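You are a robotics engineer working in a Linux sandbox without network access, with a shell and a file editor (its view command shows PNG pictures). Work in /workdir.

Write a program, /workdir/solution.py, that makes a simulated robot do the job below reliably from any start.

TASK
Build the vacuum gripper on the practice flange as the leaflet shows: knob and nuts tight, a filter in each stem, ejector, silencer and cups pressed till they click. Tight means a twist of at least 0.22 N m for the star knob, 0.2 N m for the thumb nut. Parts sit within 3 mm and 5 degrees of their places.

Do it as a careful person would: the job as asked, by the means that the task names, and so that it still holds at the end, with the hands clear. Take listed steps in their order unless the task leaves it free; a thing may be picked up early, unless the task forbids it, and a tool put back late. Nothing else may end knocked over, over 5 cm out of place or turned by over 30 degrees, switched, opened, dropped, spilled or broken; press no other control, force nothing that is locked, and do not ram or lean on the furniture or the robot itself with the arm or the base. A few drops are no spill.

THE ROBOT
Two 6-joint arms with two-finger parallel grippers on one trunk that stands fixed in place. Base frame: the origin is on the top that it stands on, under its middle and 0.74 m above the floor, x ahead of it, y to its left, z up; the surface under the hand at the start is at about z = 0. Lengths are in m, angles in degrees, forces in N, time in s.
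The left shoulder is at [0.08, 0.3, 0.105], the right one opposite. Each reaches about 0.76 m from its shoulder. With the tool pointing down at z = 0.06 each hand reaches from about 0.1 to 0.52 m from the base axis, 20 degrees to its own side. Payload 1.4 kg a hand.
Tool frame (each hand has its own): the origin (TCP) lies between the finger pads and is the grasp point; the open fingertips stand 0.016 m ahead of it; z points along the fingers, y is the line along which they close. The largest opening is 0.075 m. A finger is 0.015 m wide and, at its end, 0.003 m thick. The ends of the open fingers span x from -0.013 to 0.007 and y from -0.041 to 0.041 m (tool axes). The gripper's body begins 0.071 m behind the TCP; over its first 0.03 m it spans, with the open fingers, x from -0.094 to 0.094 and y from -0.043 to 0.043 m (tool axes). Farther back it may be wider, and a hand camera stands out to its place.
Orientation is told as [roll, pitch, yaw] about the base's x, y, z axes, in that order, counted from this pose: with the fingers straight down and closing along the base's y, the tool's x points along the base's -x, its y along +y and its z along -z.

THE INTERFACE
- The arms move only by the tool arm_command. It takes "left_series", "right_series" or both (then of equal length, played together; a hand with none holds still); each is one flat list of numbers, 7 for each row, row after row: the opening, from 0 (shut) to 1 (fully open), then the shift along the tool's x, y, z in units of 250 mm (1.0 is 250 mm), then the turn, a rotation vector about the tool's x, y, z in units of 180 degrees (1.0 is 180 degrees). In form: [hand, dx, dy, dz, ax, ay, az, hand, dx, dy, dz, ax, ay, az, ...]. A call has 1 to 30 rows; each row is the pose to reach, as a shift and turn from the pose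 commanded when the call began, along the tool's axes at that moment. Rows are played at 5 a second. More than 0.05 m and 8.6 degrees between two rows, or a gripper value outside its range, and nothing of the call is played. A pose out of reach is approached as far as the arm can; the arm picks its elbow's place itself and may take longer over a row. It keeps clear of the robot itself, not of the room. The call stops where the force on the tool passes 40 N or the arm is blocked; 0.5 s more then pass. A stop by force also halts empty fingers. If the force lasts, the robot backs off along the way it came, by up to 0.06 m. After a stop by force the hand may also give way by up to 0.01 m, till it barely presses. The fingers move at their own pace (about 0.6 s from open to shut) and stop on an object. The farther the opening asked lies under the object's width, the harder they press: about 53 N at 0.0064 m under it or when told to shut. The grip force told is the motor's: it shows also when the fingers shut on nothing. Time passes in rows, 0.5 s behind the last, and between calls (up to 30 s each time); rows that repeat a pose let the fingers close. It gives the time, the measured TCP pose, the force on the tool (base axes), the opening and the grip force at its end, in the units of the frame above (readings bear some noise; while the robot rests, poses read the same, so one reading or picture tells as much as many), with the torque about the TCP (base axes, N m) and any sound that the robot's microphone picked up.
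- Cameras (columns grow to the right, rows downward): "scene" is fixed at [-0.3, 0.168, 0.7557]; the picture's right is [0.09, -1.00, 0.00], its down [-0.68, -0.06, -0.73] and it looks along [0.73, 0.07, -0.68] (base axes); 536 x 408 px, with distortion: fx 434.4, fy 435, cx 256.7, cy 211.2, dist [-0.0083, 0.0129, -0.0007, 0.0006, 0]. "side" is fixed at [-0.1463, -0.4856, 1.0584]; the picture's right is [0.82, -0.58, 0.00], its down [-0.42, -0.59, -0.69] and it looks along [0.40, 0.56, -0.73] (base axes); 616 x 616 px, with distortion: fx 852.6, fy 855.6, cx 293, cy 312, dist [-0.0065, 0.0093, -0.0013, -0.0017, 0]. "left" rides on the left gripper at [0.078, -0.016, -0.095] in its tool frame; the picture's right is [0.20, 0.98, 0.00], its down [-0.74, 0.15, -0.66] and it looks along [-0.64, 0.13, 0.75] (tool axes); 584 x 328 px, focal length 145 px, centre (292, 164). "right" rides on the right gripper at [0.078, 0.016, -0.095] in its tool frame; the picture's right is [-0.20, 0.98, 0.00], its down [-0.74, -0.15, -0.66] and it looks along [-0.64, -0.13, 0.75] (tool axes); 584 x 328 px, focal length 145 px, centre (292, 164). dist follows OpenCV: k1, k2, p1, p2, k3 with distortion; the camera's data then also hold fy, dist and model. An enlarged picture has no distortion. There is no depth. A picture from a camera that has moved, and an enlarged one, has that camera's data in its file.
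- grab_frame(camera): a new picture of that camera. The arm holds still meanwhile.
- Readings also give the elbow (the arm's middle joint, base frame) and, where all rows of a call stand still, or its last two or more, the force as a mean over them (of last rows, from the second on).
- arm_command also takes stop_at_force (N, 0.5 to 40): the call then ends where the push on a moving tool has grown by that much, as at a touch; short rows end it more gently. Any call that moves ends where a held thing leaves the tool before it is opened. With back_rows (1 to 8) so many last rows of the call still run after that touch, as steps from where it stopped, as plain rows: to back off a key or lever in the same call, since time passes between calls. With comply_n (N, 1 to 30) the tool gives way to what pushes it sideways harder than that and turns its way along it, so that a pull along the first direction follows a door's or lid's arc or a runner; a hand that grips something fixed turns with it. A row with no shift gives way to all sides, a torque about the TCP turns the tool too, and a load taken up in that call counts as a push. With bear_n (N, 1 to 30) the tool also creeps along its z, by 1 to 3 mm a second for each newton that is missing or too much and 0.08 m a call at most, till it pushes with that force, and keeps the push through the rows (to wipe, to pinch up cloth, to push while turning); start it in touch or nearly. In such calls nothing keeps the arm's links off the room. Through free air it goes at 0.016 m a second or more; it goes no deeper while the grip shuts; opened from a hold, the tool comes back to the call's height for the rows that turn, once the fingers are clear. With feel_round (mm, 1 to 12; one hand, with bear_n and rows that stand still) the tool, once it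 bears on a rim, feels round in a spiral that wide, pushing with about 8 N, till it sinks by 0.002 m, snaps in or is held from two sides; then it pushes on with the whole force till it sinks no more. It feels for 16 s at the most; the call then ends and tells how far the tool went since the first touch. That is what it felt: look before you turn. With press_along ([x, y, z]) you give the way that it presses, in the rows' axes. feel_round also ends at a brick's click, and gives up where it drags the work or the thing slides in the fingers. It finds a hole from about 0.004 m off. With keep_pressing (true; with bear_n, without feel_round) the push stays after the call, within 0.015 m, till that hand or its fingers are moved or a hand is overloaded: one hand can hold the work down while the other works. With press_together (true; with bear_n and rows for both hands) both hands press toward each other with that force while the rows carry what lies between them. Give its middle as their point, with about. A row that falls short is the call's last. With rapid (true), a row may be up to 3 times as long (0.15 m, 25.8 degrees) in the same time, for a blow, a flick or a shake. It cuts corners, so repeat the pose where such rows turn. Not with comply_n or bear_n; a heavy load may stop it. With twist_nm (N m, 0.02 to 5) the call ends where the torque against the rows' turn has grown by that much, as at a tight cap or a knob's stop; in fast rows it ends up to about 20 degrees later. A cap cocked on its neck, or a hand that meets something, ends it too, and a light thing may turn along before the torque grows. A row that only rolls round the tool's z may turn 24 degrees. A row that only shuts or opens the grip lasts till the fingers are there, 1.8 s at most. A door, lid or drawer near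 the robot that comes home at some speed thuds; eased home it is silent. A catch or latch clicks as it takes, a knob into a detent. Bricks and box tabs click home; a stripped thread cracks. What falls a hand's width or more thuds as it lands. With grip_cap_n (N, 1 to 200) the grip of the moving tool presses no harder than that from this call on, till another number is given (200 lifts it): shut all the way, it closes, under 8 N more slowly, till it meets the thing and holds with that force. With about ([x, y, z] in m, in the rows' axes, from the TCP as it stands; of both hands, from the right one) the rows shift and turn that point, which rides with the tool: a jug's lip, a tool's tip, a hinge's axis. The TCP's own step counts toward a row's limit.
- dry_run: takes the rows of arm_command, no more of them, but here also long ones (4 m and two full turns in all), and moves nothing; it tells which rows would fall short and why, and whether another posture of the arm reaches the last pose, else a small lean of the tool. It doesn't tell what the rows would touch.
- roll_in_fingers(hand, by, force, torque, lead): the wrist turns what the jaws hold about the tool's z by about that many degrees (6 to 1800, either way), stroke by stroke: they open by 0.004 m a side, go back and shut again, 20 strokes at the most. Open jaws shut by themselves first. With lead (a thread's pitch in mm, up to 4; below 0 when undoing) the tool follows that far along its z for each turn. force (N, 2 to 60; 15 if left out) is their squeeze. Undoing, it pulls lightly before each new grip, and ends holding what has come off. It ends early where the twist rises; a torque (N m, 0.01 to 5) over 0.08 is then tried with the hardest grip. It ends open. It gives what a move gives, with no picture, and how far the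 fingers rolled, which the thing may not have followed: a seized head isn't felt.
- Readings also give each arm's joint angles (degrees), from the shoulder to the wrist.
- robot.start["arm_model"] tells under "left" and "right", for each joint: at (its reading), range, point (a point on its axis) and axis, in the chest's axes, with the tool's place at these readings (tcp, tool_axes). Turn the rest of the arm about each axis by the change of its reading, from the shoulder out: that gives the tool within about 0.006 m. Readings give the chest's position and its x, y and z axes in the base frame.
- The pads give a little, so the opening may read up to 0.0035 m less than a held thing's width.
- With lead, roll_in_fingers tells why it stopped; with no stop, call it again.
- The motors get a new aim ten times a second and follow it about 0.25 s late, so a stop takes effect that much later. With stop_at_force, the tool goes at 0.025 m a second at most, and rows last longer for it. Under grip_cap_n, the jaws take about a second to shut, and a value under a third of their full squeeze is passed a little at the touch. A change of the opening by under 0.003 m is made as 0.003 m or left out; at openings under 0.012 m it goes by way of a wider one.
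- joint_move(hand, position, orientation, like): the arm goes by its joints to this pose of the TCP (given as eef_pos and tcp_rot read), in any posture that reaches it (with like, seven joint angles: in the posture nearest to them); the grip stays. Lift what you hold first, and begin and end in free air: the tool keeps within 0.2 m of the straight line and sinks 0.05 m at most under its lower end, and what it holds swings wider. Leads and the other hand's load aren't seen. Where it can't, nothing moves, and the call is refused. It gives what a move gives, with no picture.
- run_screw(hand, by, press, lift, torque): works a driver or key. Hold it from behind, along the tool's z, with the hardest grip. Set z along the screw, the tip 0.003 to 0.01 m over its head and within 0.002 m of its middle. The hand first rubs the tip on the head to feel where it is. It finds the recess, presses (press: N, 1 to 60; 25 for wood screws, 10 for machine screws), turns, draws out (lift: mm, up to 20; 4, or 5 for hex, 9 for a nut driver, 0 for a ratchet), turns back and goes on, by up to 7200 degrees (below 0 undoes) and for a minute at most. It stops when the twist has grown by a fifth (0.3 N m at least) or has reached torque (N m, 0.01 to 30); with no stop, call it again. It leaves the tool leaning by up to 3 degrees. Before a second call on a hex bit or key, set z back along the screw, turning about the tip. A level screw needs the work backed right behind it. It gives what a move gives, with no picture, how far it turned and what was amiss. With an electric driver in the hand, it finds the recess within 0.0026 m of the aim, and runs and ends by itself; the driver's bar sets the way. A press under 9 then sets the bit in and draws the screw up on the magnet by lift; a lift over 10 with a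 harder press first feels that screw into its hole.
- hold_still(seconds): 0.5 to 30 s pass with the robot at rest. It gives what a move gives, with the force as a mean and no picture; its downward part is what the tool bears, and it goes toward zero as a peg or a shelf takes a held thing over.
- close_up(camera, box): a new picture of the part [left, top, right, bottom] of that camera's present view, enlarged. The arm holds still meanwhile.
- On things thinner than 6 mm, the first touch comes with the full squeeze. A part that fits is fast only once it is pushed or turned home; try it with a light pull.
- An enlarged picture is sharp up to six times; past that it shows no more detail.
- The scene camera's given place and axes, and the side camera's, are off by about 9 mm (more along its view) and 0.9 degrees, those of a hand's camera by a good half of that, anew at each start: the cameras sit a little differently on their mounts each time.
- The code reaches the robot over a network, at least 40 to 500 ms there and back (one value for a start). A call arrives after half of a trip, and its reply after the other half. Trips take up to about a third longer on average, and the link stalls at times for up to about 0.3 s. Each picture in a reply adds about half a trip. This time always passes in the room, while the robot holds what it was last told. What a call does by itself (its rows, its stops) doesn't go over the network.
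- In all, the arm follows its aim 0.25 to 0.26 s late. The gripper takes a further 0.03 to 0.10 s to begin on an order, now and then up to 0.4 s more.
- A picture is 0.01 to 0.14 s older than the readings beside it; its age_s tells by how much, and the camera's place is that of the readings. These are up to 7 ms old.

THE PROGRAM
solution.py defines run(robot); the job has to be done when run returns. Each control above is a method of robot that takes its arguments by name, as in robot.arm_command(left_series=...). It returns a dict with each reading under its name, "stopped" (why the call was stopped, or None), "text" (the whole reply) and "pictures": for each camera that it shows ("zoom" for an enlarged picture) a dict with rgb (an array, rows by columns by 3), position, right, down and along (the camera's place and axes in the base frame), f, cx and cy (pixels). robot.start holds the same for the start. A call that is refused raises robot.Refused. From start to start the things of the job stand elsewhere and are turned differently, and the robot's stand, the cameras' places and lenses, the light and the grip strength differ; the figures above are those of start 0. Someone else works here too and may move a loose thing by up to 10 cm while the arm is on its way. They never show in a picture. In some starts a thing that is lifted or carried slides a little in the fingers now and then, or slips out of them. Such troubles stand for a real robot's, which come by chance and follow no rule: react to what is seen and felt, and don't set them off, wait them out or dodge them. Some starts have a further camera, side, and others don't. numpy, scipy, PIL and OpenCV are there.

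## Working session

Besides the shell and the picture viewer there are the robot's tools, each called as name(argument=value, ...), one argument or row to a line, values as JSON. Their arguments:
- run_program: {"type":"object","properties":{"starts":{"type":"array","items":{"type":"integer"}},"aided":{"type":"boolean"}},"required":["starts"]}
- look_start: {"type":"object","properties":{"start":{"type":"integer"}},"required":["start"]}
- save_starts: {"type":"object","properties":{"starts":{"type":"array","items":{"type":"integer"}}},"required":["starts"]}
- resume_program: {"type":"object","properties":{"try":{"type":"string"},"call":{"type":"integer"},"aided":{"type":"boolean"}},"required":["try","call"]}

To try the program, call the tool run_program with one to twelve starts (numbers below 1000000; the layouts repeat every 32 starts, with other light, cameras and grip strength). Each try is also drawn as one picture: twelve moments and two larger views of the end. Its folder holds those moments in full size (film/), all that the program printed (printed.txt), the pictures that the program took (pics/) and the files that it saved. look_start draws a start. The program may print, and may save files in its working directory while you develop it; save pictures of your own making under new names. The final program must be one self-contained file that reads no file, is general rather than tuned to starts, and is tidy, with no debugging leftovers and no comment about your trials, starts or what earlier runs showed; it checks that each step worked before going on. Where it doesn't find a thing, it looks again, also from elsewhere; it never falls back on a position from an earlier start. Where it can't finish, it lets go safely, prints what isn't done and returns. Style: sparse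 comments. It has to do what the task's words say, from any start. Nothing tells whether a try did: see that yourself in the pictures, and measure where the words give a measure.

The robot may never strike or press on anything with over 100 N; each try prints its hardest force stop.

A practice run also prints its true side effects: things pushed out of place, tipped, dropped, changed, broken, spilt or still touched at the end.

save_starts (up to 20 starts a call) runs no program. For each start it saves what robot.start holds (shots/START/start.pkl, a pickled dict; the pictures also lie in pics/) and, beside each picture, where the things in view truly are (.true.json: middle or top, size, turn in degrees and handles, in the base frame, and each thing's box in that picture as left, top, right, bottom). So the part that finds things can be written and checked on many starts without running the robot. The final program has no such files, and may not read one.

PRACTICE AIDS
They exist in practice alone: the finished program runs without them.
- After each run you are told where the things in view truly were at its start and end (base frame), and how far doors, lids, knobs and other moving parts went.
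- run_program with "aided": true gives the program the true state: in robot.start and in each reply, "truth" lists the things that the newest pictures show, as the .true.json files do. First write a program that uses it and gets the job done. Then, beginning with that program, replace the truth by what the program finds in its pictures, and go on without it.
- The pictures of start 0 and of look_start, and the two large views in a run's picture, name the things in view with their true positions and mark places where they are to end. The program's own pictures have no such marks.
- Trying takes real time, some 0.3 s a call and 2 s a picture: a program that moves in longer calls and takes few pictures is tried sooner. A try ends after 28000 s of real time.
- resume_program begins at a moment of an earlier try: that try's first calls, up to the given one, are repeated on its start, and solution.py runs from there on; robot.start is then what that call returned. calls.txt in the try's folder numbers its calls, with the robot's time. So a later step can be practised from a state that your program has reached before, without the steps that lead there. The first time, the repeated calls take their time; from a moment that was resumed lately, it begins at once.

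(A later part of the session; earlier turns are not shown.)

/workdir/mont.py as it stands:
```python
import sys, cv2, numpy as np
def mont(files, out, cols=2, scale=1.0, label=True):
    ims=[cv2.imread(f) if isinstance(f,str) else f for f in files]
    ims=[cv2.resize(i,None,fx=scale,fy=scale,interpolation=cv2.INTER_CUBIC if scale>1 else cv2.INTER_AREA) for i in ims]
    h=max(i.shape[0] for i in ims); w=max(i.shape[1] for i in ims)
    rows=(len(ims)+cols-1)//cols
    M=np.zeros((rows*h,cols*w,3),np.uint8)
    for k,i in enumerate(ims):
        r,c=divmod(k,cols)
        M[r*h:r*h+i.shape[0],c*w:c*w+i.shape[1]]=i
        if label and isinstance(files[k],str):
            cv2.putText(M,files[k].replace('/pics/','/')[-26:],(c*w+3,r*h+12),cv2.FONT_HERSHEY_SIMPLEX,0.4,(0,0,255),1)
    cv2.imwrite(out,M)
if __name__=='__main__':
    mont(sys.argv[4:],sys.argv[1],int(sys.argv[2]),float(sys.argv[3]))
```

run_program(
  starts=[1000,1001,1002,1003,1004,1005,1006,1007,1008,1009,1010,1011],
  aided=false,
)

```text
start 1000: the program ran to its end; ended at 1890 s after 885 calls; force stops 0; side effects: none; picture: runs/071_start1000/film.png
truly, at the start (base frame, m): gripper frame middle [0.526, 0.474, 0.02], turned -167.0 degrees; cup stem middle [0.44, 0.07, 0.029], turned -126.0 degrees; filter middle [0.399, 0.099, 0.016], turned -126.0 degrees; cup stem middle [0.412, 0.031, 0.029], turned -126.0 degrees; filter middle [0.371, 0.06, 0.016], turned -126.0 degrees; cup stem middle [0.384, -0.008, 0.029], turned -126.0 degrees; filter middle [0.343, 0.021, 0.016], turned -126.0 degrees; cup stem middle [0.356, -0.047, 0.029], turned -126.0 degrees; filter middle [0.315, -0.018, 0.016], turned -126.0 degrees; keeper plate middle [0.698, 0.418, 0.016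], turned -41.0 degrees; keeper plate middle [0.752, 0.37, 0.016], turned -41.0 degrees; star knob middle [0.331, 0.239, 0.008], turned -132.0 degrees; suction cup middle [0.498, 0.151, 0.018], turned -140.0 degrees; suction cup middle [0.312, 0.165, 0.018], turned -125.0 degrees; suction cup middle [0.192, 0.142, 0.018], turned -170.0 degrees; suction cup middle [0.215, 0.06, 0.018], turned -105.0 degrees
truly, at the end (base frame, m): gripper frame middle [0.451, 0.26, 0.062], turned -135.0 degrees; cup stem middle [0.478, 0.356, 0.073], turned -87.0 degrees; filter middle [0.355, 0.234, 0.098], turned -123.0 degrees; cup stem middle [0.355, 0.234, 0.073], turned -100.0 degrees; filter middle [0.479, 0.356, 0.098], turned -80.0 degrees; cup stem middle [0.548, 0.285, 0.073], turned -84.0 degrees; filter middle [0.549, 0.285, 0.098], turned -83.0 degrees; cup stem middle [0.425, 0.163, 0.073], turned -95.0 degrees; filter middle [0.425, 0.163, 0.098], turned -95.0 degrees; keeper plate middle [0.39, 0.198, 0.066], turned -136.0 degrees; keeper plate middle [0.513, 0.32, 0.066], turned -135.0 degrees; star knob middle [0.451, 0.26, 0.066], turned -60.0 degrees; suction cup middle [0.548, 0.285, 0.107], turned -124.0 degrees; suction cup middle [0.425, 0.163, 0.107], turned -101.0 degrees; suction cup middle [0.355, 0.234, 0.107], turned -158.0 degrees; suction cup middle [0.478, 0.356, 0.107], turned -38.0 degrees
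The gripper is built.

start 1001: the program ran to its end; ended at 1526 s after 769 calls; force stops 0; side effects: none; picture: runs/071_start1001/film.png
truly, at the start (base frame, m): gripper frame middle [0.558, 0.412, 0.02], turned -131.0 degrees; cup stem middle [0.476, 0.043, 0.029], turned -143.0 degrees; filter middle [0.446, 0.083, 0.016], turned -143.0 degrees; cup stem middle [0.438, 0.014, 0.029], turned -143.0 degrees; filter middle [0.408, 0.054, 0.016], turned -143.0 degrees; cup stem middle [0.399, -0.015, 0.029], turned -143.0 degrees; filter middle [0.369, 0.025, 0.016], turned -143.0 degrees; cup stem middle [0.361, -0.043, 0.029], turned -143.0 degrees; filter middle [0.331, -0.004, 0.016], turned -143.0 degrees; keeper plate middle [0.76, 0.388, 0.016], turned -55.0 degrees; keeper plate middle [0.802, 0.329, 0.016], turned -55.0 degrees; star knob middle [0.35, 0.221, 0.008], turned -117.0 degrees; suction cup middle [0.254, 0.238, 0.018], turned -152.0 degrees; suction cup middle [0.291, 0.177, 0.018], turned -152.0 degrees; suction cup middle [0.258, 0.056, 0.018], turned -114.0 degrees; suction cup middle [0.148, 0.059, 0.018], turned -148.0 degrees
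truly, at the end (base frame, m): gripper frame middle [0.451, 0.259, 0.062], turned -136.0 degrees; cup stem middle [0.424, 0.163, 0.073], turned -132.0 degrees; filter middle [0.446, 0.083, 0.016], turned -143.0 degrees; cup stem middle [0.478, 0.356, 0.073], turned -98.0 degrees; filter middle [0.407, 0.054, 0.016], turned -143.0 degrees; cup stem middle [0.548, 0.284, 0.073], turned -100.0 degrees; filter middle [0.369, 0.025, 0.016], turned -143.0 degrees; cup stem middle [0.354, 0.234, 0.073], turned -106.0 degrees; filter middle [0.331, -0.004, 0.016], turned -143.0 degrees; keeper plate middle [0.513, 0.319, 0.066], turned -136.0 degrees; keeper plate middle [0.39, 0.198, 0.066], turned -136.0 degrees; star knob middle [0.451, 0.26, 0.066], turned -43.0 degrees; suction cup middle [0.254, 0.238, 0.018], turned -152.0 degrees; suction cup middle [0.291, 0.177, 0.018], turned -152.0 degrees; suction cup middle [0.258, 0.056, 0.018], turned -114.0 degrees; suction cup middle [0.148, 0.059, 0.018], turned -148.0 degrees
keeper: the arm stopped (stopped in row 4 (left hand): the held thing left the tool; the commanded pose is now the measured one)
nut: the arm stopped (stopped in row 10 (left hand): the held thing left the tool; the commanded pose is now the measured one)
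nut: no nut can be brought to its place
nut: no nut can be brought to its place
nut: no nut can be brought to its place
nut: no nut can be brought to its place
nut: no nut can be brought to its place
nut: no nut can be brought to its place
nut: no nut can be brought to its place
Giving up: the nut could not be fitted. Not fitted: nut, silencer, ejector, filter, filter, filter, filter, cup, cup, cup, cup.

start 1002: the program ran to its end; ended at 1789 s after 862 calls; force stops 0; side effects: none; picture: runs/071_start1002/film.png
truly, at the start (base frame, m): gripper frame middle [0.512, 0.46, 0.02], turned -151.0 degrees; cup stem middle [0.471, 0.062, 0.029], turned -146.0 degrees; filter middle [0.443, 0.103, 0.016], turned -146.0 degrees; cup stem middle [0.431, 0.035, 0.029], turned -146.0 degrees; filter middle [0.403, 0.076, 0.016], turned -146.0 degrees; cup stem middle [0.391, 0.008, 0.029], turned -146.0 degrees; filter middle [0.363, 0.049, 0.016], turned -146.0 degrees; cup stem middle [0.352, -0.02, 0.029], turned -146.0 degrees; filter middle [0.324, 0.022, 0.016], turned -146.0 degrees; keeper plate middle [0.668, 0.343, 0.016], turned -45.0 degrees; keeper plate middle [0.719, 0.292, 0.016], turned -45.0 degrees; star knob middle [0.323, 0.26, 0.008], turned -163.0 degrees; suction cup middle [0.328, 0.138, 0.018], turned -138.0 degrees; suction cup middle [0.265, 0.097, 0.018], turned -127.0 degrees; suction cup middle [0.215, 0.189, 0.018], turned -128.0 degrees; suction cup middle [0.16, 0.019, 0.018], turned -126.0 degrees
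truly, at the end (base frame, m): gripper frame middle [0.451, 0.26, 0.062], turned -135.0 degrees; cup stem middle [0.354, 0.234, 0.073], turned -128.0 degrees; filter middle [0.355, 0.234, 0.098], turned -116.0 degrees; cup stem middle [0.549, 0.285, 0.073], turned -111.0 degrees; cup stem middle [0.425, 0.163, 0.073], turned -126.0 degrees; filter middle [0.479, 0.357, 0.098], turned -98.0 degrees; cup stem middle [0.478, 0.356, 0.073], turned -91.0 degrees; filter middle [0.549, 0.285, 0.098], turned -101.0 degrees; keeper plate middle [0.514, 0.321, 0.066], turned -136.0 degrees; keeper plate middle [0.39, 0.199, 0.066], turned -135.0 degrees; star knob middle [0.451, 0.26, 0.066], turned -85.0 degrees; suction cup middle [0.425, 0.163, 0.107], turned -126.0 degrees; suction cup middle [0.478, 0.356, 0.107], turned -73.0 degrees; suction cup middle [0.354, 0.234, 0.107], turned -58.0 degrees; suction cup middle [0.549, 0.285, 0.107], turned -57.0 degrees; thumb nut middle [0.513, 0.321, 0.078], turned -56.0 degrees
The gripper is built.

start 1003: the program ran to its end; ended at 1738 s after 839 calls; force stops 0; side effects: none; picture: runs/071_start1003/film.png
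truly, at the start (base frame, m): gripper frame middle [0.488, 0.497, 0.02], turned -122.0 degrees; cup stem middle [0.445, 0.007, 0.029], turned -138.0 degrees; filter middle [0.411, 0.044, 0.016], turned -138.0 degrees; cup stem middle [0.409, -0.025, 0.029], turned -138.0 degrees; filter middle [0.376, 0.012, 0.016], turned -138.0 degrees; cup stem middle [0.373, -0.057, 0.029], turned -138.0 degrees; filter middle [0.34, -0.02, 0.016], turned -138.0 degrees; cup stem middle [0.337, -0.089, 0.029], turned -138.0 degrees; filter middle [0.304, -0.052, 0.016], turned -138.0 degrees; keeper plate middle [0.612, 0.382, 0.016], turned -59.0 degrees; keeper plate middle [0.649, 0.32, 0.016], turned -59.0 degrees; star knob middle [0.359, 0.234, 0.008], turned -162.0 degrees; suction cup middle [0.338, 0.126, 0.018], turned -167.0 degrees; suction cup middle [0.256, 0.178, 0.018], turned -109.0 degrees; suction cup middle [0.225, 0.086, 0.018], turned -148.0 degrees; suction cup middle [0.149, -0.013, 0.018], turned -121.0 degrees
truly, at the end (base frame, m): gripper frame middle [0.451, 0.26, 0.062], turned -135.0 degrees; cup stem middle [0.549, 0.286, 0.073], turned -101.0 degrees; filter middle [0.355, 0.234, 0.098], turned -115.0 degrees; cup stem middle [0.355, 0.234, 0.073], turned -109.0 degrees; filter middle [0.549, 0.286, 0.098], turned -98.0 degrees; cup stem middle [0.425, 0.163, 0.073], turned -110.0 degrees; cup stem middle [0.478, 0.356, 0.073], turned -75.0 degrees; keeper plate middle [0.391, 0.198, 0.066], turned -135.0 degrees; keeper plate middle [0.513, 0.321, 0.066], turned -135.0 degrees; star knob middle [0.451, 0.26, 0.066], turned -106.0 degrees; suction cup middle [0.425, 0.163, 0.107], turned -157.0 degrees; suction cup middle [0.355, 0.234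, 0.107], turned -88.0 degrees; suction cup middle [0.549, 0.286, 0.107], turned -98.0 degrees; suction cup middle [0.478, 0.356, 0.107], turned -38.0 degrees; thumb nut middle [0.513, 0.321, 0.078], turned -125.0 degrees; thumb nut middle [0.39, 0.198, 0.078], turned -7.0 degrees
The gripper is built.

start 1004: the program ran to its end; ended at 1645 s after 849 calls; force stops 0; side effects: none; picture: runs/071_start1004/film.png
truly, at the start (base frame, m): gripper frame middle [0.507, 0.44, 0.02], turned -131.0 degrees; cup stem middle [0.449, 0.118, 0.029], turned -130.0 degrees; filter middle [0.411, 0.15, 0.016], turned -130.0 degrees; cup stem middle [0.418, 0.081, 0.029], turned -130.0 degrees; filter middle [0.38, 0.114, 0.016], turned -130.0 degrees; cup stem middle [0.387, 0.045, 0.029], turned -130.0 degrees; filter middle [0.349, 0.077, 0.016], turned -130.0 degrees; cup stem middle [0.356, 0.008, 0.029], turned -130.0 degrees; filter middle [0.318, 0.04, 0.016], turned -130.0 degrees; keeper plate middle [0.667, 0.389, 0.016], turned -42.0 degrees; keeper plate middle [0.721, 0.341, 0.016], turned -42.0 degrees; star knob middle [0.248, 0.241, 0.008], turned -124.0 degrees; suction cup middle [0.32, 0.266, 0.018], turned -144.0 degrees; suction cup middle [0.249, 0.122, 0.018], turned -125.0 degrees; suction cup middle [0.205, 0.047, 0.018], turned -118.0 degrees; suction cup middle [0.058, 0.072, 0.018], turned -105.0 degrees
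truly, at the end (base frame, m): gripper frame middle [0.45, 0.26, 0.062], turned -135.0 degrees; cup stem middle [0.354, 0.234, 0.073], turned -102.0 degrees; cup stem middle [0.477, 0.357, 0.073], turned -92.0 degrees; filter middle [0.354, 0.234, 0.098], turned -113.0 degrees; cup stem middle [0.424, 0.163, 0.073], turned -113.0 degrees; cup stem middle [0.547, 0.286, 0.073], turned -84.0 degrees; keeper plate middle [0.512, 0.322, 0.066], turned -135.0 degrees; keeper plate middle [0.388, 0.199, 0.066], turned -135.0 degrees; star knob middle [0.451, 0.26, 0.066], turned -63.0 degrees; suction cup middle [0.424, 0.163, 0.107], turned -142.0 degrees; suction cup middle [0.547, 0.286, 0.107], turned -82.0 degrees; suction cup middle [0.477, 0.357, 0.107], turned -50.0 degrees; suction cup middle [0.354, 0.234, 0.107], turned 18.0 degrees; thumb nut middle [0.389, 0.198, 0.078], turned 32.0 degrees; thumb nut middle [0.512, 0.321, 0.078], turned -34.0 degrees; vacuum ejector middle [0.418, 0.228, 0.072], turned -75.0 degrees
The gripper is built.

start 1005: the program ran to its end; ended at 1492 s after 861 calls; force stops 0; side effects: none; picture: runs/071_start1005/film.png
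truly, at the start (base frame, m): gripper frame middle [0.468, 0.456, 0.02], turned -109.0 degrees; cup stem middle [0.481, 0.084, 0.029], turned -130.0 degrees; filter middle [0.442, 0.116, 0.016], turned -130.0 degrees; cup stem middle [0.45, 0.047, 0.029], turned -130.0 degrees; filter middle [0.411, 0.079, 0.016], turned -130.0 degrees; cup stem middle [0.419, 0.011, 0.029], turned -130.0 degrees; filter middle [0.381, 0.043, 0.016], turned -130.0 degrees; cup stem middle [0.388, -0.026, 0.029], turned -130.0 degrees; filter middle [0.35, 0.006, 0.016], turned -130.0 degrees; keeper plate middle [0.727, 0.447, 0.016], turned -63.0 degrees; keeper plate middle [0.759, 0.382, 0.016], turned -63.0 degrees; star knob middle [0.28, 0.242, 0.008], turned -117.0 degrees; suction cup middle [0.372, 0.22, 0.018], turned -102.0 degrees; suction cup middle [0.31, 0.108, 0.018], turned -135.0 degrees; suction cup middle [0.151, 0.117, 0.018], turned -149.0 degrees; suction cup middle [0.251, 0.083, 0.018], turned -133.0 degrees
truly, at the end (base frame, m): gripper frame middle [0.451, 0.26, 0.062], turned -135.0 degrees; cup stem middle [0.477, 0.357, 0.073], turned -94.0 degrees; filter middle [0.354, 0.234, 0.098], turned -102.0 degrees; cup stem middle [0.354, 0.234, 0.073], turned -104.0 degrees; filter middle [0.477, 0.357, 0.098], turned -90.0 degrees; cup stem middle [0.425, 0.164, 0.073], turned -111.0 degrees; filter middle [0.425, 0.163, 0.098], turned -112.0 degrees; cup stem middle [0.548, 0.287, 0.073], turned -86.0 degrees; filter middle [0.548, 0.286, 0.098], turned -83.0 degrees; keeper plate middle [0.512, 0.322, 0.066], turned -135.0 degrees; keeper plate middle [0.39, 0.2, 0.066], turned -135.0 degrees; star knob middle [0.451, 0.26, 0.066], turned -45.0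 degrees; suction cup middle [0.425, 0.164, 0.107], turned -137.0 degrees; suction cup middle [0.477, 0.357, 0.107], turned -90.0 degrees; suction cup middle [0.354, 0.234, 0.107], turned -68.0 degrees; suction cup middle [0.548, 0.287, 0.107], turned -85.0 degrees
The gripper is built.

start 1006: the program ran to its end; ended at 1842 s after 880 calls; force stops 0; side effects: none; picture: runs/071_start1006/film.png
truly, at the start (base frame, m): gripper frame middle [0.585, 0.506, 0.02], turned -104.0 degrees; cup stem middle [0.468, 0.041, 0.029], turned -144.0 degrees; filter middle [0.439, 0.081, 0.016], turned -144.0 degrees; cup stem middle [0.429, 0.013, 0.029], turned -144.0 degrees; filter middle [0.4, 0.053, 0.016], turned -144.0 degrees; cup stem middle [0.39, -0.015, 0.029], turned -144.0 degrees; filter middle [0.361, 0.025, 0.016], turned -144.0 degrees; cup stem middle [0.351, -0.043, 0.029], turned -144.0 degrees; filter middle [0.322, -0.003, 0.016], turned -144.0 degrees; keeper plate middle [0.774, 0.337, 0.016], turned -41.0 degrees; keeper plate middle [0.829, 0.29, 0.016], turned -41.0 degrees; star knob middle [0.31, 0.22, 0.008], turned -131.0 degrees; suction cup middle [0.253, 0.175, 0.018], turned -119.0 degrees; suction cup middle [0.317, 0.137, 0.018], turned -137.0 degrees; suction cup middle [0.209, 0.07, 0.018], turned -162.0 degrees; suction cup middle [0.169, -0.035, 0.018], turned -126.0 degrees
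truly, at the end (base frame, m): gripper frame middle [0.451, 0.26, 0.062], turned -135.0 degrees; cup stem middle [0.354, 0.233, 0.073], turned -124.0 degrees; cup stem middle [0.548, 0.286, 0.073], turned -108.0 degrees; filter middle [0.354, 0.233, 0.098], turned -121.0 degrees; cup stem middle [0.478, 0.356, 0.073], turned -93.0 degrees; filter middle [0.425, 0.163, 0.098], turned -122.0 degrees; cup stem middle [0.425, 0.163, 0.073], turned -116.0 degrees; filter middle [0.549, 0.286, 0.098], turned -97.0 degrees; keeper plate middle [0.513, 0.322, 0.066], turned -135.0 degrees; keeper plate middle [0.39, 0.198, 0.066], turned -135.0 degrees; star knob middle [0.451, 0.26, 0.066], turned -92.0 degrees; suction cup middle [0.478, 0.356, 0.107], turned -77.0 degrees; suction cup middle [0.354, 0.233, 0.107], turned -101.0 degrees; suction cup middle [0.425, 0.163, 0.107], turned -125.0 degrees; suction cup middle [0.548, 0.286, 0.107], turned -47.0 degrees; thumb nut middle [0.513, 0.321, 0.078], turned -84.0 degrees
The gripper is built.

start 1007: the program ran to its end; ended at 1531 s after 911 calls; force stops 0; side effects: none; picture: runs/071_start1007/film.png
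truly, at the start (base frame, m): gripper frame middle [0.554, 0.4, 0.02], turned -137.0 degrees; cup stem middle [0.489, 0.1, 0.029], turned -140.0 degrees; filter middle [0.457, 0.138, 0.016], turned -140.0 degrees; cup stem middle [0.453, 0.069, 0.029], turned -140.0 degrees; filter middle [0.42, 0.107, 0.016], turned -140.0 degrees; cup stem middle [0.416, 0.037, 0.029], turned -140.0 degrees; filter middle [0.384, 0.075, 0.016], turned -140.0 degrees; cup stem middle [0.38, 0.006, 0.029], turned -140.0 degrees; filter middle [0.347, 0.044, 0.016], turned -140.0 degrees; keeper plate middle [0.738, 0.387, 0.016], turned -30.0 degrees; keeper plate middle [0.8, 0.351, 0.016], turned -30.0 degrees; star knob middle [0.288, 0.249, 0.008], turned -114.0 degrees; suction cup middle [0.372, 0.216, 0.018], turned -146.0 degrees; suction cup middle [0.255, 0.194, 0.018], turned -134.0 degrees; suction cup middle [0.247, -0.037, 0.018], turned -145.0 degrees; suction cup middle [0.155, -0.009, 0.018], turned -170.0 degrees
truly, at the end (base frame, m): gripper frame middle [0.451, 0.26, 0.062], turned -135.0 degrees; cup stem middle [0.478, 0.357, 0.073], turned -106.0 degrees; filter middle [0.426, 0.163, 0.098], turned -141.0 degrees; cup stem middle [0.425, 0.163, 0.073], turned -129.0 degrees; filter middle [0.354, 0.233, 0.098], turned -94.0 degrees; cup stem middle [0.355, 0.233, 0.073], turned -116.0 degrees; filter middle [0.478, 0.356, 0.098], turned -97.0 degrees; cup stem middle [0.549, 0.286, 0.073], turned -98.0 degrees; filter middle [0.549, 0.286, 0.098], turned -99.0 degrees; keeper plate middle [0.39, 0.198, 0.066], turned -135.0 degrees; keeper plate middle [0.514, 0.321, 0.066], turned -135.0 degrees; star knob middle [0.451, 0.26, 0.066], turned -45.0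 degrees; suction cup middle [0.549, 0.286, 0.107], turned -145.0 degrees; suction cup middle [0.354, 0.233, 0.107], turned -118.0 degrees; suction cup middle [0.425, 0.163, 0.107], turned -103.0 degrees; suction cup middle [0.478, 0.357, 0.107], turned -90.0 degrees
frame: the arm stopped (row 11 (row 11: the arm would meet the robot's body; short by 0.005 m and 0.0 degrees))
The gripper is built.

start 1008: the program ran to its end; ended at 1531 s after 842 calls; force stops 0; side effects: none; picture: runs/071_start1008/film.png
truly, at the start (base frame, m): gripper frame middle [0.508, 0.43, 0.02], turned -171.0 degrees; cup stem middle [0.46, 0.075, 0.029], turned -137.0 degrees; filter middle [0.425, 0.112, 0.016], turned -137.0 degrees; cup stem middle [0.425, 0.042, 0.029], turned -137.0 degrees; filter middle [0.39, 0.079, 0.016], turned -137.0 degrees; cup stem middle [0.39, 0.01, 0.029], turned -137.0 degrees; filter middle [0.355, 0.046, 0.016], turned -137.0 degrees; cup stem middle [0.355, -0.023, 0.029], turned -137.0 degrees; filter middle [0.32, 0.013, 0.016], turned -137.0 degrees; keeper plate middle [0.758, 0.405, 0.016], turned -43.0 degrees; keeper plate middle [0.81, 0.356, 0.016], turned -43.0 degrees; star knob middle [0.214, 0.29, 0.008], turned -135.0 degrees; suction cup middle [0.313, 0.2, 0.018], turned -132.0 degrees; suction cup middle [0.278, 0.129, 0.018], turned -134.0 degrees; suction cup middle [0.207, 0.06, 0.018], turned -156.0 degrees; suction cup middle [0.072, 0.061, 0.018], turned -100.0 degrees
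truly, at the end (base frame, m): gripper frame middle [0.451, 0.26, 0.062], turned -135.0 degrees; cup stem middle [0.425, 0.163, 0.073], turned -126.0 degrees; filter middle [0.355, 0.234, 0.098], turned -93.0 degrees; cup stem middle [0.478, 0.356, 0.073], turned -95.0 degrees; filter middle [0.425, 0.163, 0.098], turned -124.0 degrees; cup stem middle [0.548, 0.285, 0.073], turned -97.0 degrees; filter middle [0.478, 0.357, 0.098], turned -89.0 degrees; cup stem middle [0.354, 0.234, 0.073], turned -102.0 degrees; filter middle [0.549, 0.286, 0.098], turned -91.0 degrees; keeper plate middle [0.39, 0.198, 0.066], turned -135.0 degrees; keeper plate middle [0.513, 0.32, 0.066], turned -135.0 degrees; star knob middle [0.451, 0.26, 0.066], turned -130.0 degrees; suction cup middle [0.354, 0.234, 0.107], turned -167.0 degrees; suction cup middle [0.478, 0.356, 0.107], turned -88.0 degrees; suction cup middle [0.548, 0.285, 0.107], turned -99.0 degrees; suction cup middle [0.425, 0.163, 0.107], turned 13.0 degrees
The gripper is built.

start 1009: the program ran to its end; ended at 1404 s after 832 calls; force stops 0; side effects: none; picture: runs/071_start1009/film.png
truly, at the start (base frame, m): gripper frame middle [0.524, 0.526, 0.02], turned -119.0 degrees; cup stem middle [0.459, 0.086, 0.029], turned -134.0 degrees; filter middle [0.423, 0.121, 0.016], turned -134.0 degrees; cup stem middle [0.426, 0.052, 0.029], turned -134.0 degrees; filter middle [0.39, 0.086, 0.016], turned -134.0 degrees; cup stem middle [0.393, 0.017, 0.029], turned -134.0 degrees; filter middle [0.357, 0.052, 0.016], turned -134.0 degrees; cup stem middle [0.36, -0.018, 0.029], turned -134.0 degrees; filter middle [0.324, 0.017, 0.016], turned -134.0 degrees; keeper plate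 middle [0.695, 0.389, 0.016], turned -78.0 degrees; keeper plate middle [0.71, 0.319, 0.016], turned -78.0 degrees; star knob middle [0.304, 0.22, 0.008], turned -113.0 degrees; suction cup middle [0.367, 0.188, 0.018], turned -101.0 degrees; suction cup middle [0.32, 0.13, 0.018], turned -120.0 degrees; suction cup middle [0.239, 0.101, 0.018], turned -153.0 degrees; suction cup middle [0.15, -0.05, 0.018], turned -168.0 degrees
truly, at the end (base frame, m): gripper frame middle [0.451, 0.26, 0.062], turned -135.0 degrees; cup stem middle [0.354, 0.234, 0.073], turned -118.0 degrees; filter middle [0.354, 0.233, 0.098], turned -75.0 degrees; cup stem middle [0.548, 0.286, 0.073], turned -102.0 degrees; filter middle [0.426, 0.163, 0.098], turned -121.0 degrees; cup stem middle [0.478, 0.357, 0.073], turned -86.0 degrees; filter middle [0.548, 0.286, 0.098], turned -96.0 degrees; cup stem middle [0.425, 0.163, 0.073], turned -108.0 degrees; filter middle [0.478, 0.357, 0.098], turned -78.0 degrees; keeper plate middle [0.391, 0.199, 0.066], turned -135.0 degrees; keeper plate middle [0.512, 0.321, 0.066], turned -135.0 degrees; star knob middle [0.451, 0.26, 0.066], turned -67.0 degrees; suction cup middle [0.478, 0.357, 0.107], turned -71.0 degrees; suction cup middle [0.425, 0.163, 0.107], turned -107.0 degrees; suction cup middle [0.548, 0.286, 0.107], turned -107.0 degrees; suction cup middle [0.354, 0.234, 0.107], turned -104.0 degrees
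The gripper is built.

start 1010: the program ran to its end; ended at 1650 s after 882 calls; force stops 0; side effects: none; picture: runs/071_start1010/film.png
truly, at the start (base frame, m): gripper frame middle [0.606, 0.508, 0.02], turned -111.0 degrees; cup stem middle [0.439, 0.097, 0.029], turned -116.0 degrees; filter middle [0.394, 0.119, 0.016], turned -116.0 degrees; cup stem middle [0.417, 0.054, 0.029], turned -116.0 degrees; filter middle [0.372, 0.076, 0.016], turned -116.0 degrees; cup stem middle [0.396, 0.011, 0.029], turned -116.0 degrees; filter middle [0.351, 0.033, 0.016], turned -116.0 degrees; cup stem middle [0.375, -0.032, 0.029], turned -116.0 degrees; filter middle [0.33, -0.01, 0.016], turned -116.0 degrees; keeper plate middle [0.751, 0.401, 0.016], turned -40.0 degrees; keeper plate middle [0.806, 0.355, 0.016], turned -40.0 degrees; star knob middle [0.336, 0.323, 0.008], turned -161.0 degrees; suction cup middle [0.312, 0.228, 0.018], turned -99.0 degrees; suction cup middle [0.299, 0.127, 0.018], turned -151.0 degrees; suction cup middle [0.152, 0.117, 0.018], turned -107.0 degrees; suction cup middle [0.11, 0.035, 0.018], turned -106.0 degrees
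truly, at the end (base frame, m): gripper frame middle [0.451, 0.26, 0.062], turned -135.0 degrees; cup stem middle [0.478, 0.357, 0.073], turned -80.0 degrees; filter middle [0.355, 0.234, 0.098], turned -132.0 degrees; cup stem middle [0.355, 0.234, 0.073], turned -93.0 degrees; filter middle [0.478, 0.357, 0.098], turned -73.0 degrees; cup stem middle [0.549, 0.286, 0.073], turned -77.0 degrees; filter middle [0.426, 0.163, 0.098], turned -95.0 degrees; cup stem middle [0.425, 0.163, 0.073], turned -90.0 degrees; filter middle [0.549, 0.286, 0.098], turned -69.0 degrees; keeper plate middle [0.514, 0.321, 0.066], turned -135.0 degrees; keeper plate middle [0.391, 0.198, 0.066], turned -135.0 degrees; star knob middle [0.451, 0.26, 0.066], turned -118.0 degrees; suction cup middle [0.478, 0.357, 0.107], turned -74.0 degrees; suction cup middle [0.549, 0.286, 0.107], turned -116.0 degrees; suction cup middle [0.425, 0.163, 0.107], turned -35.0 degrees; suction cup middle [0.355, 0.234, 0.107], turned 35.0 degrees
The gripper is built.

start 1011: the program ran to its end; ended at 1569 s after 871 calls; force stops 0; side effects: none; picture: runs/071_start1011/film.png
truly, at the start (base frame, m): gripper frame middle [0.466, 0.459, 0.02], turned -137.0 degrees; cup stem middle [0.427, 0.021, 0.029], turned -142.0 degrees; filter middle [0.397, 0.061, 0.016], turned -142.0 degrees; cup stem middle [0.39, -0.008, 0.029], turned -142.0 degrees; filter middle [0.359, 0.031, 0.016], turned -142.0 degrees; cup stem middle [0.352, -0.038, 0.029], turned -142.0 degrees; filter middle [0.321, 0.002, 0.016], turned -142.0 degrees; cup stem middle [0.314, -0.067, 0.029], turned -142.0 degrees; filter middle [0.283, -0.028, 0.016], turned -142.0 degrees; keeper plate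 middle [0.661, 0.355, 0.016], turned -59.0 degrees; keeper plate middle [0.698, 0.293, 0.016], turned -59.0 degrees; star knob middle [0.288, 0.236, 0.008], turned -102.0 degrees; suction cup middle [0.375, 0.203, 0.018], turned -157.0 degrees; suction cup middle [0.212, 0.144, 0.018], turned -119.0 degrees; suction cup middle [0.233, 0.026, 0.018], turned -129.0 degrees; suction cup middle [0.183, -0.016, 0.018], turned -112.0 degrees
truly, at the end (base frame, m): gripper frame middle [0.451, 0.26, 0.062], turned -135.0 degrees; cup stem middle [0.355, 0.234, 0.073], turned -118.0 degrees; filter middle [0.478, 0.356, 0.098], turned -99.0 degrees; cup stem middle [0.478, 0.356, 0.073], turned -90.0 degrees; filter middle [0.355, 0.234, 0.098], turned -112.0 degrees; cup stem middle [0.425, 0.163, 0.073], turned -113.0 degrees; filter middle [0.549, 0.286, 0.098], turned -96.0 degrees; cup stem middle [0.549, 0.286, 0.073], turned -89.0 degrees; filter middle [0.426, 0.162, 0.098], turned -107.0 degrees; keeper plate middle [0.513, 0.321, 0.066], turned -135.0 degrees; keeper plate middle [0.391, 0.198, 0.066], turned 45.0 degrees; star knob middle [0.451, 0.26, 0.066], turned -38.0 degrees; suction cup middle [0.425, 0.163, 0.107], turned -159.0 degrees; suction cup middle [0.355, 0.234, 0.107], turned -70.0 degrees; suction cup middle [0.549, 0.286, 0.107], turned -74.0 degrees; suction cup middle [0.478, 0.356, 0.107], turned -36.0 degrees
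frame: the arm stopped (stopped in row 5 (left hand): the held thing left the tool; the commanded pose is now the measured one)
The gripper is built.
```

View /workdir/runs/071_start1001/film.png

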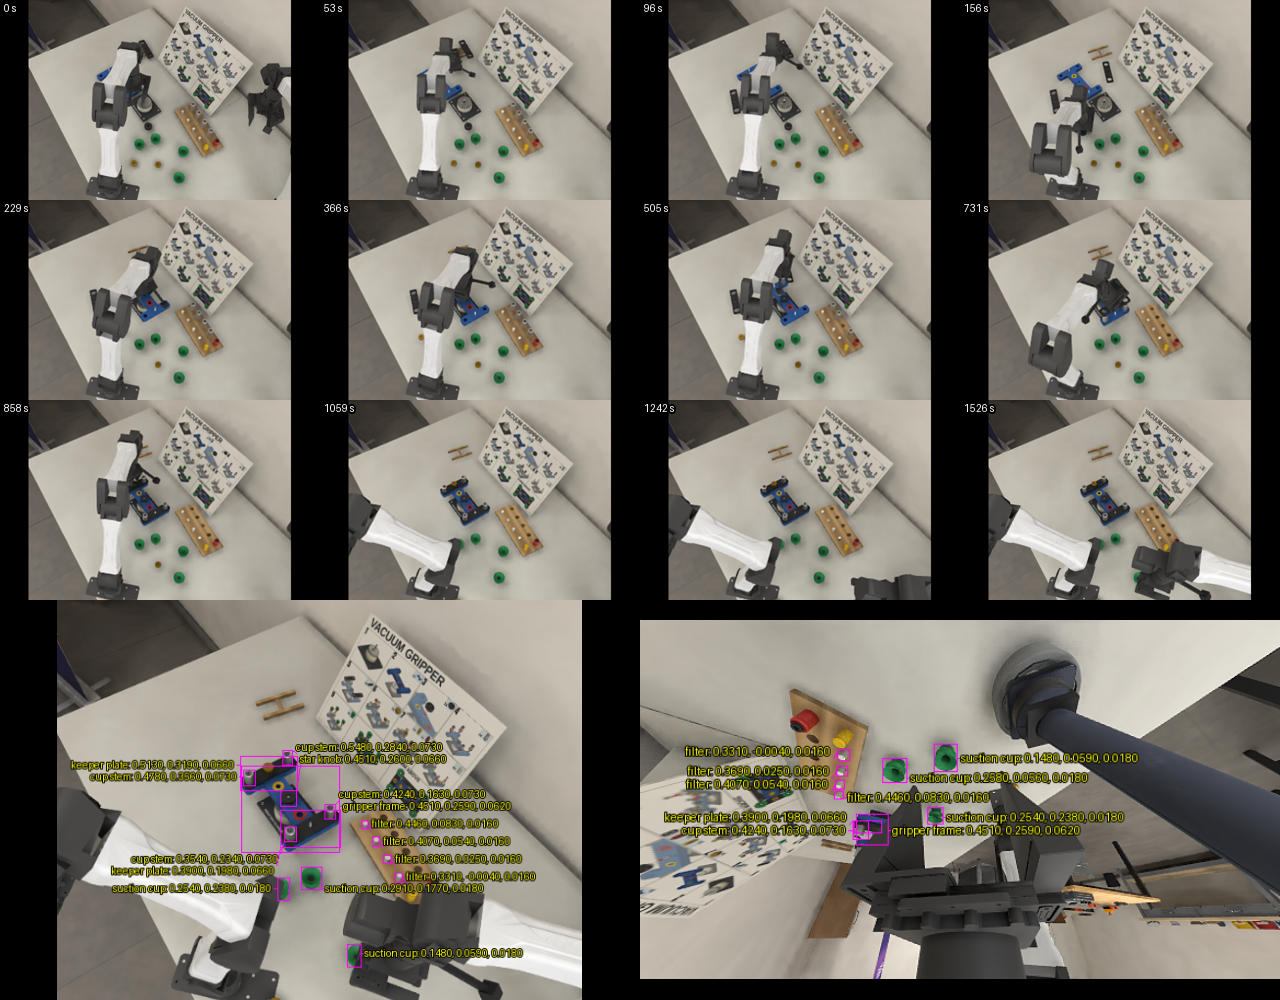

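```bash
cd /workdir; ls runs/071_start1001 runs/071_start1001/film; ls runs/071_start1001/pics | wc -l; ls runs/071_start1001/pics | tail -20; tail -5 runs/071_start1001/calls.txt
```

```text
runs/071_start1001:
calls.txt
film
film.png
pics
printed.txt
solution.py

runs/071_start1001/film:
00_0s.png
01_53s.png
02_96s.png
03_156s.png
04_229s.png
05_366s.png
06_505s.png
07_731s.png
08_858s.png
09_1059s.png
10_1242s.png
11_1526s.png
502
815_right.json
815_right.png
817_right.json
817_right.png
818_zoom.json
818_zoom.png
819_zoom.json
819_zoom.png
820_zoom.json
820_zoom.png
821_zoom.json
821_zoom.png
822_side.json
822_side.png
823_zoom.json
823_zoom.png
825_right.json
825_right.png
826_zoom.json
826_zoom.png
765 1517.9 s close_up
766 1520.3 s arm_command
767 1521.3 s arm_command
768 1523.0 s arm_command
769 1525.7 s arm_command
```

```bash
cd /workdir && ls runs/071_start1001/pics | grep png | awk -F_ '$1>=470' | tr '\n' ' '; awk '$2>900 && $2<1130' runs/071_start1001/calls.txt | tr '\n' ';'
```

```text
471_zoom.png 473_zoom.png 476_zoom.png 479_zoom.png 488_zoom.png 495_zoom.png 514_zoom.png 520_zoom.png 539_zoom.png 545_zoom.png 570_zoom.png 572_zoom.png 574_zoom.png 581_zoom.png 588_left.png 589_side.png 590_zoom.png 592_left.png 593_zoom.png 600_zoom.png 602_zoom.png 603_right.png 605_right.png 607_right.png 608_zoom.png 609_zoom.png 610_zoom.png 611_zoom.png 612_side.png 613_zoom.png 616_right.png 617_zoom.png 626_zoom.png 628_zoom.png 629_left.png 635_zoom.png 637_zoom.png 638_right.png 640_right.png 642_right.png 643_zoom.png 644_zoom.png 645_zoom.png 646_zoom.png 647_side.png 649_zoom.png 651_right.png 652_zoom.png 661_zoom.png 663_zoom.png 664_left.png 670_zoom.png 672_zoom.png 673_right.png 675_right.png 677_right.png 678_zoom.png 679_zoom.png 680_zoom.png 682_zoom.png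 683_side.png 684_zoom.png 686_right.png 687_zoom.png 696_zoom.png 698_zoom.png 699_left.png 705_zoom.png 707_zoom.png 708_right.png 710_right.png 712_right.png 713_zoom.png 714_zoom.png 715_zoom.png 717_zoom.png 718_side.png 719_zoom.png 721_right.png 722_zoom.png 731_zoom.png 733_zoom.png 734_left.png 740_zoom.png 742_zoom.png 743_right.png 745_right.png 747_right.png 748_zoom.png 749_zoom.png 750_zoom.png 751_zoom.png 753_side.png 754_zoom.png 756_right.png 757_zoom.png 766_zoom.png 768_zoom.png 769_left.png 775_zoom.png 777_zoom.png 778_right.png 780_right.png 782_right.png 783_zoom.png 784_zoom.png 785_zoom.png 786_zoom.png 787_side.png 788_zoom.png 791_right.png 792_zoom.png 801_zoom.png 803_zoom.png 804_left.png 810_zoom.png 812_zoom.png 813_right.png 815_right.png 817_right.png 818_zoom.png 819_zoom.png 820_zoom.png 821_zoom.png 822_side.png 823_zoom.png 825_right.png 826_zoom.png 476 900.4 s arm_command;477 901.5 s arm_command;478 904.9 s arm_command;479 906.1 s arm_command;480 911.3 s arm_command;481 912.5 s arm_command;482 915.9 s arm_command;483 917.0 s arm_command;484 922.2 s arm_command;485 923.4 s arm_command;486 926.8 s arm_command;487 927.0 s close_up;488 928.6 s arm_command;489 929.8 s arm_command;490 935.0 s arm_command;491 936.1 s arm_command;492 939.5 s arm_command;493 939.8 s close_up;494 941.2 s arm_command;495 942.4 s arm_command;496 947.6 s arm_command;497 948.8 s arm_command;498 952.1 s arm_command;499 953.3 s arm_command;500 958.5 s arm_command;501 959.6 s arm_command;502 963.0 s arm_command;503 964.1 s arm_command;504 969.5 s arm_command;505 970.8 s arm_command;506 971.9 s arm_command;507 973.0 s arm_command;508 974.2 s arm_command;509 975.3 s arm_command;510 976.5 s arm_command;511 977.6 s arm_command;512 978.7 s arm_command;513 980.0 s arm_command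;514 981.0 s arm_command;515 982.1 s arm_command;516 983.9 s arm_command;517 984.1 s close_up;518 988.5 s arm_command;519 988.7 s close_up;520 990.3 s arm_command;521 990.5 s close_up;522 992.2 s arm_command;523 995.2 s arm_command;524 998.2 s arm_command;525 999.4 s arm_command;526 1000.9 s arm_command;527 1002.5 s arm_command;528 1002.7 s close_up;529 1005.7 s arm_command;530 1006.9 s arm_command;531 1008.1 s arm_command;532 1009.8 s arm_command;533 1011.7 s arm_command;534 1011.9 s grab_frame;535 1013.5 s grab_frame;536 1014.8 s close_up;537 1019.4 s arm_command;538 1019.6 s grab_frame;539 1020.3 s close_up;540 1052.1 s arm_command;541 1054.1 s arm_command;542 1059.3 s arm_command;543 1063.5 s arm_command;544 1064.7 s arm_command;545 1064.9 s close_up;546 1066.4 s arm_command;547 1066.6 s close_up;548 1067.1 s grab_frame;549 1071.8 s arm_command;550 1072.1 s grab_frame;551 1103.3 s arm_command;552 1103.5 s grab_frame;553 1104.1 s close_up;554 1104.8 s close_up;555 1107.2 s close_up;556 1109.4 s close_up;557 1111.5 s grab_frame;558 1113.2 s close_up;559 1119.4 s arm_command;560 1119.6 s grab_frame;561 1120.7 s close_up;562 1122.9 s arm_command;563 1123.8 s arm_command;564 1125.6 s arm_command;565 1128.2 s arm_command;
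```

```bash
cd /workdir && rm -f v/*.png; p=runs/071_start1001/pics; python3 mont.py v/a.png 3 1.0 $p/588_left.png $p/590_zoom.png $p/592_left.png $p/593_zoom.png $p/616_right.png $p/617_zoom.png $p/589_side.png $p/612_side.png $p/613_zoom.png
```

```text
(no output)
```

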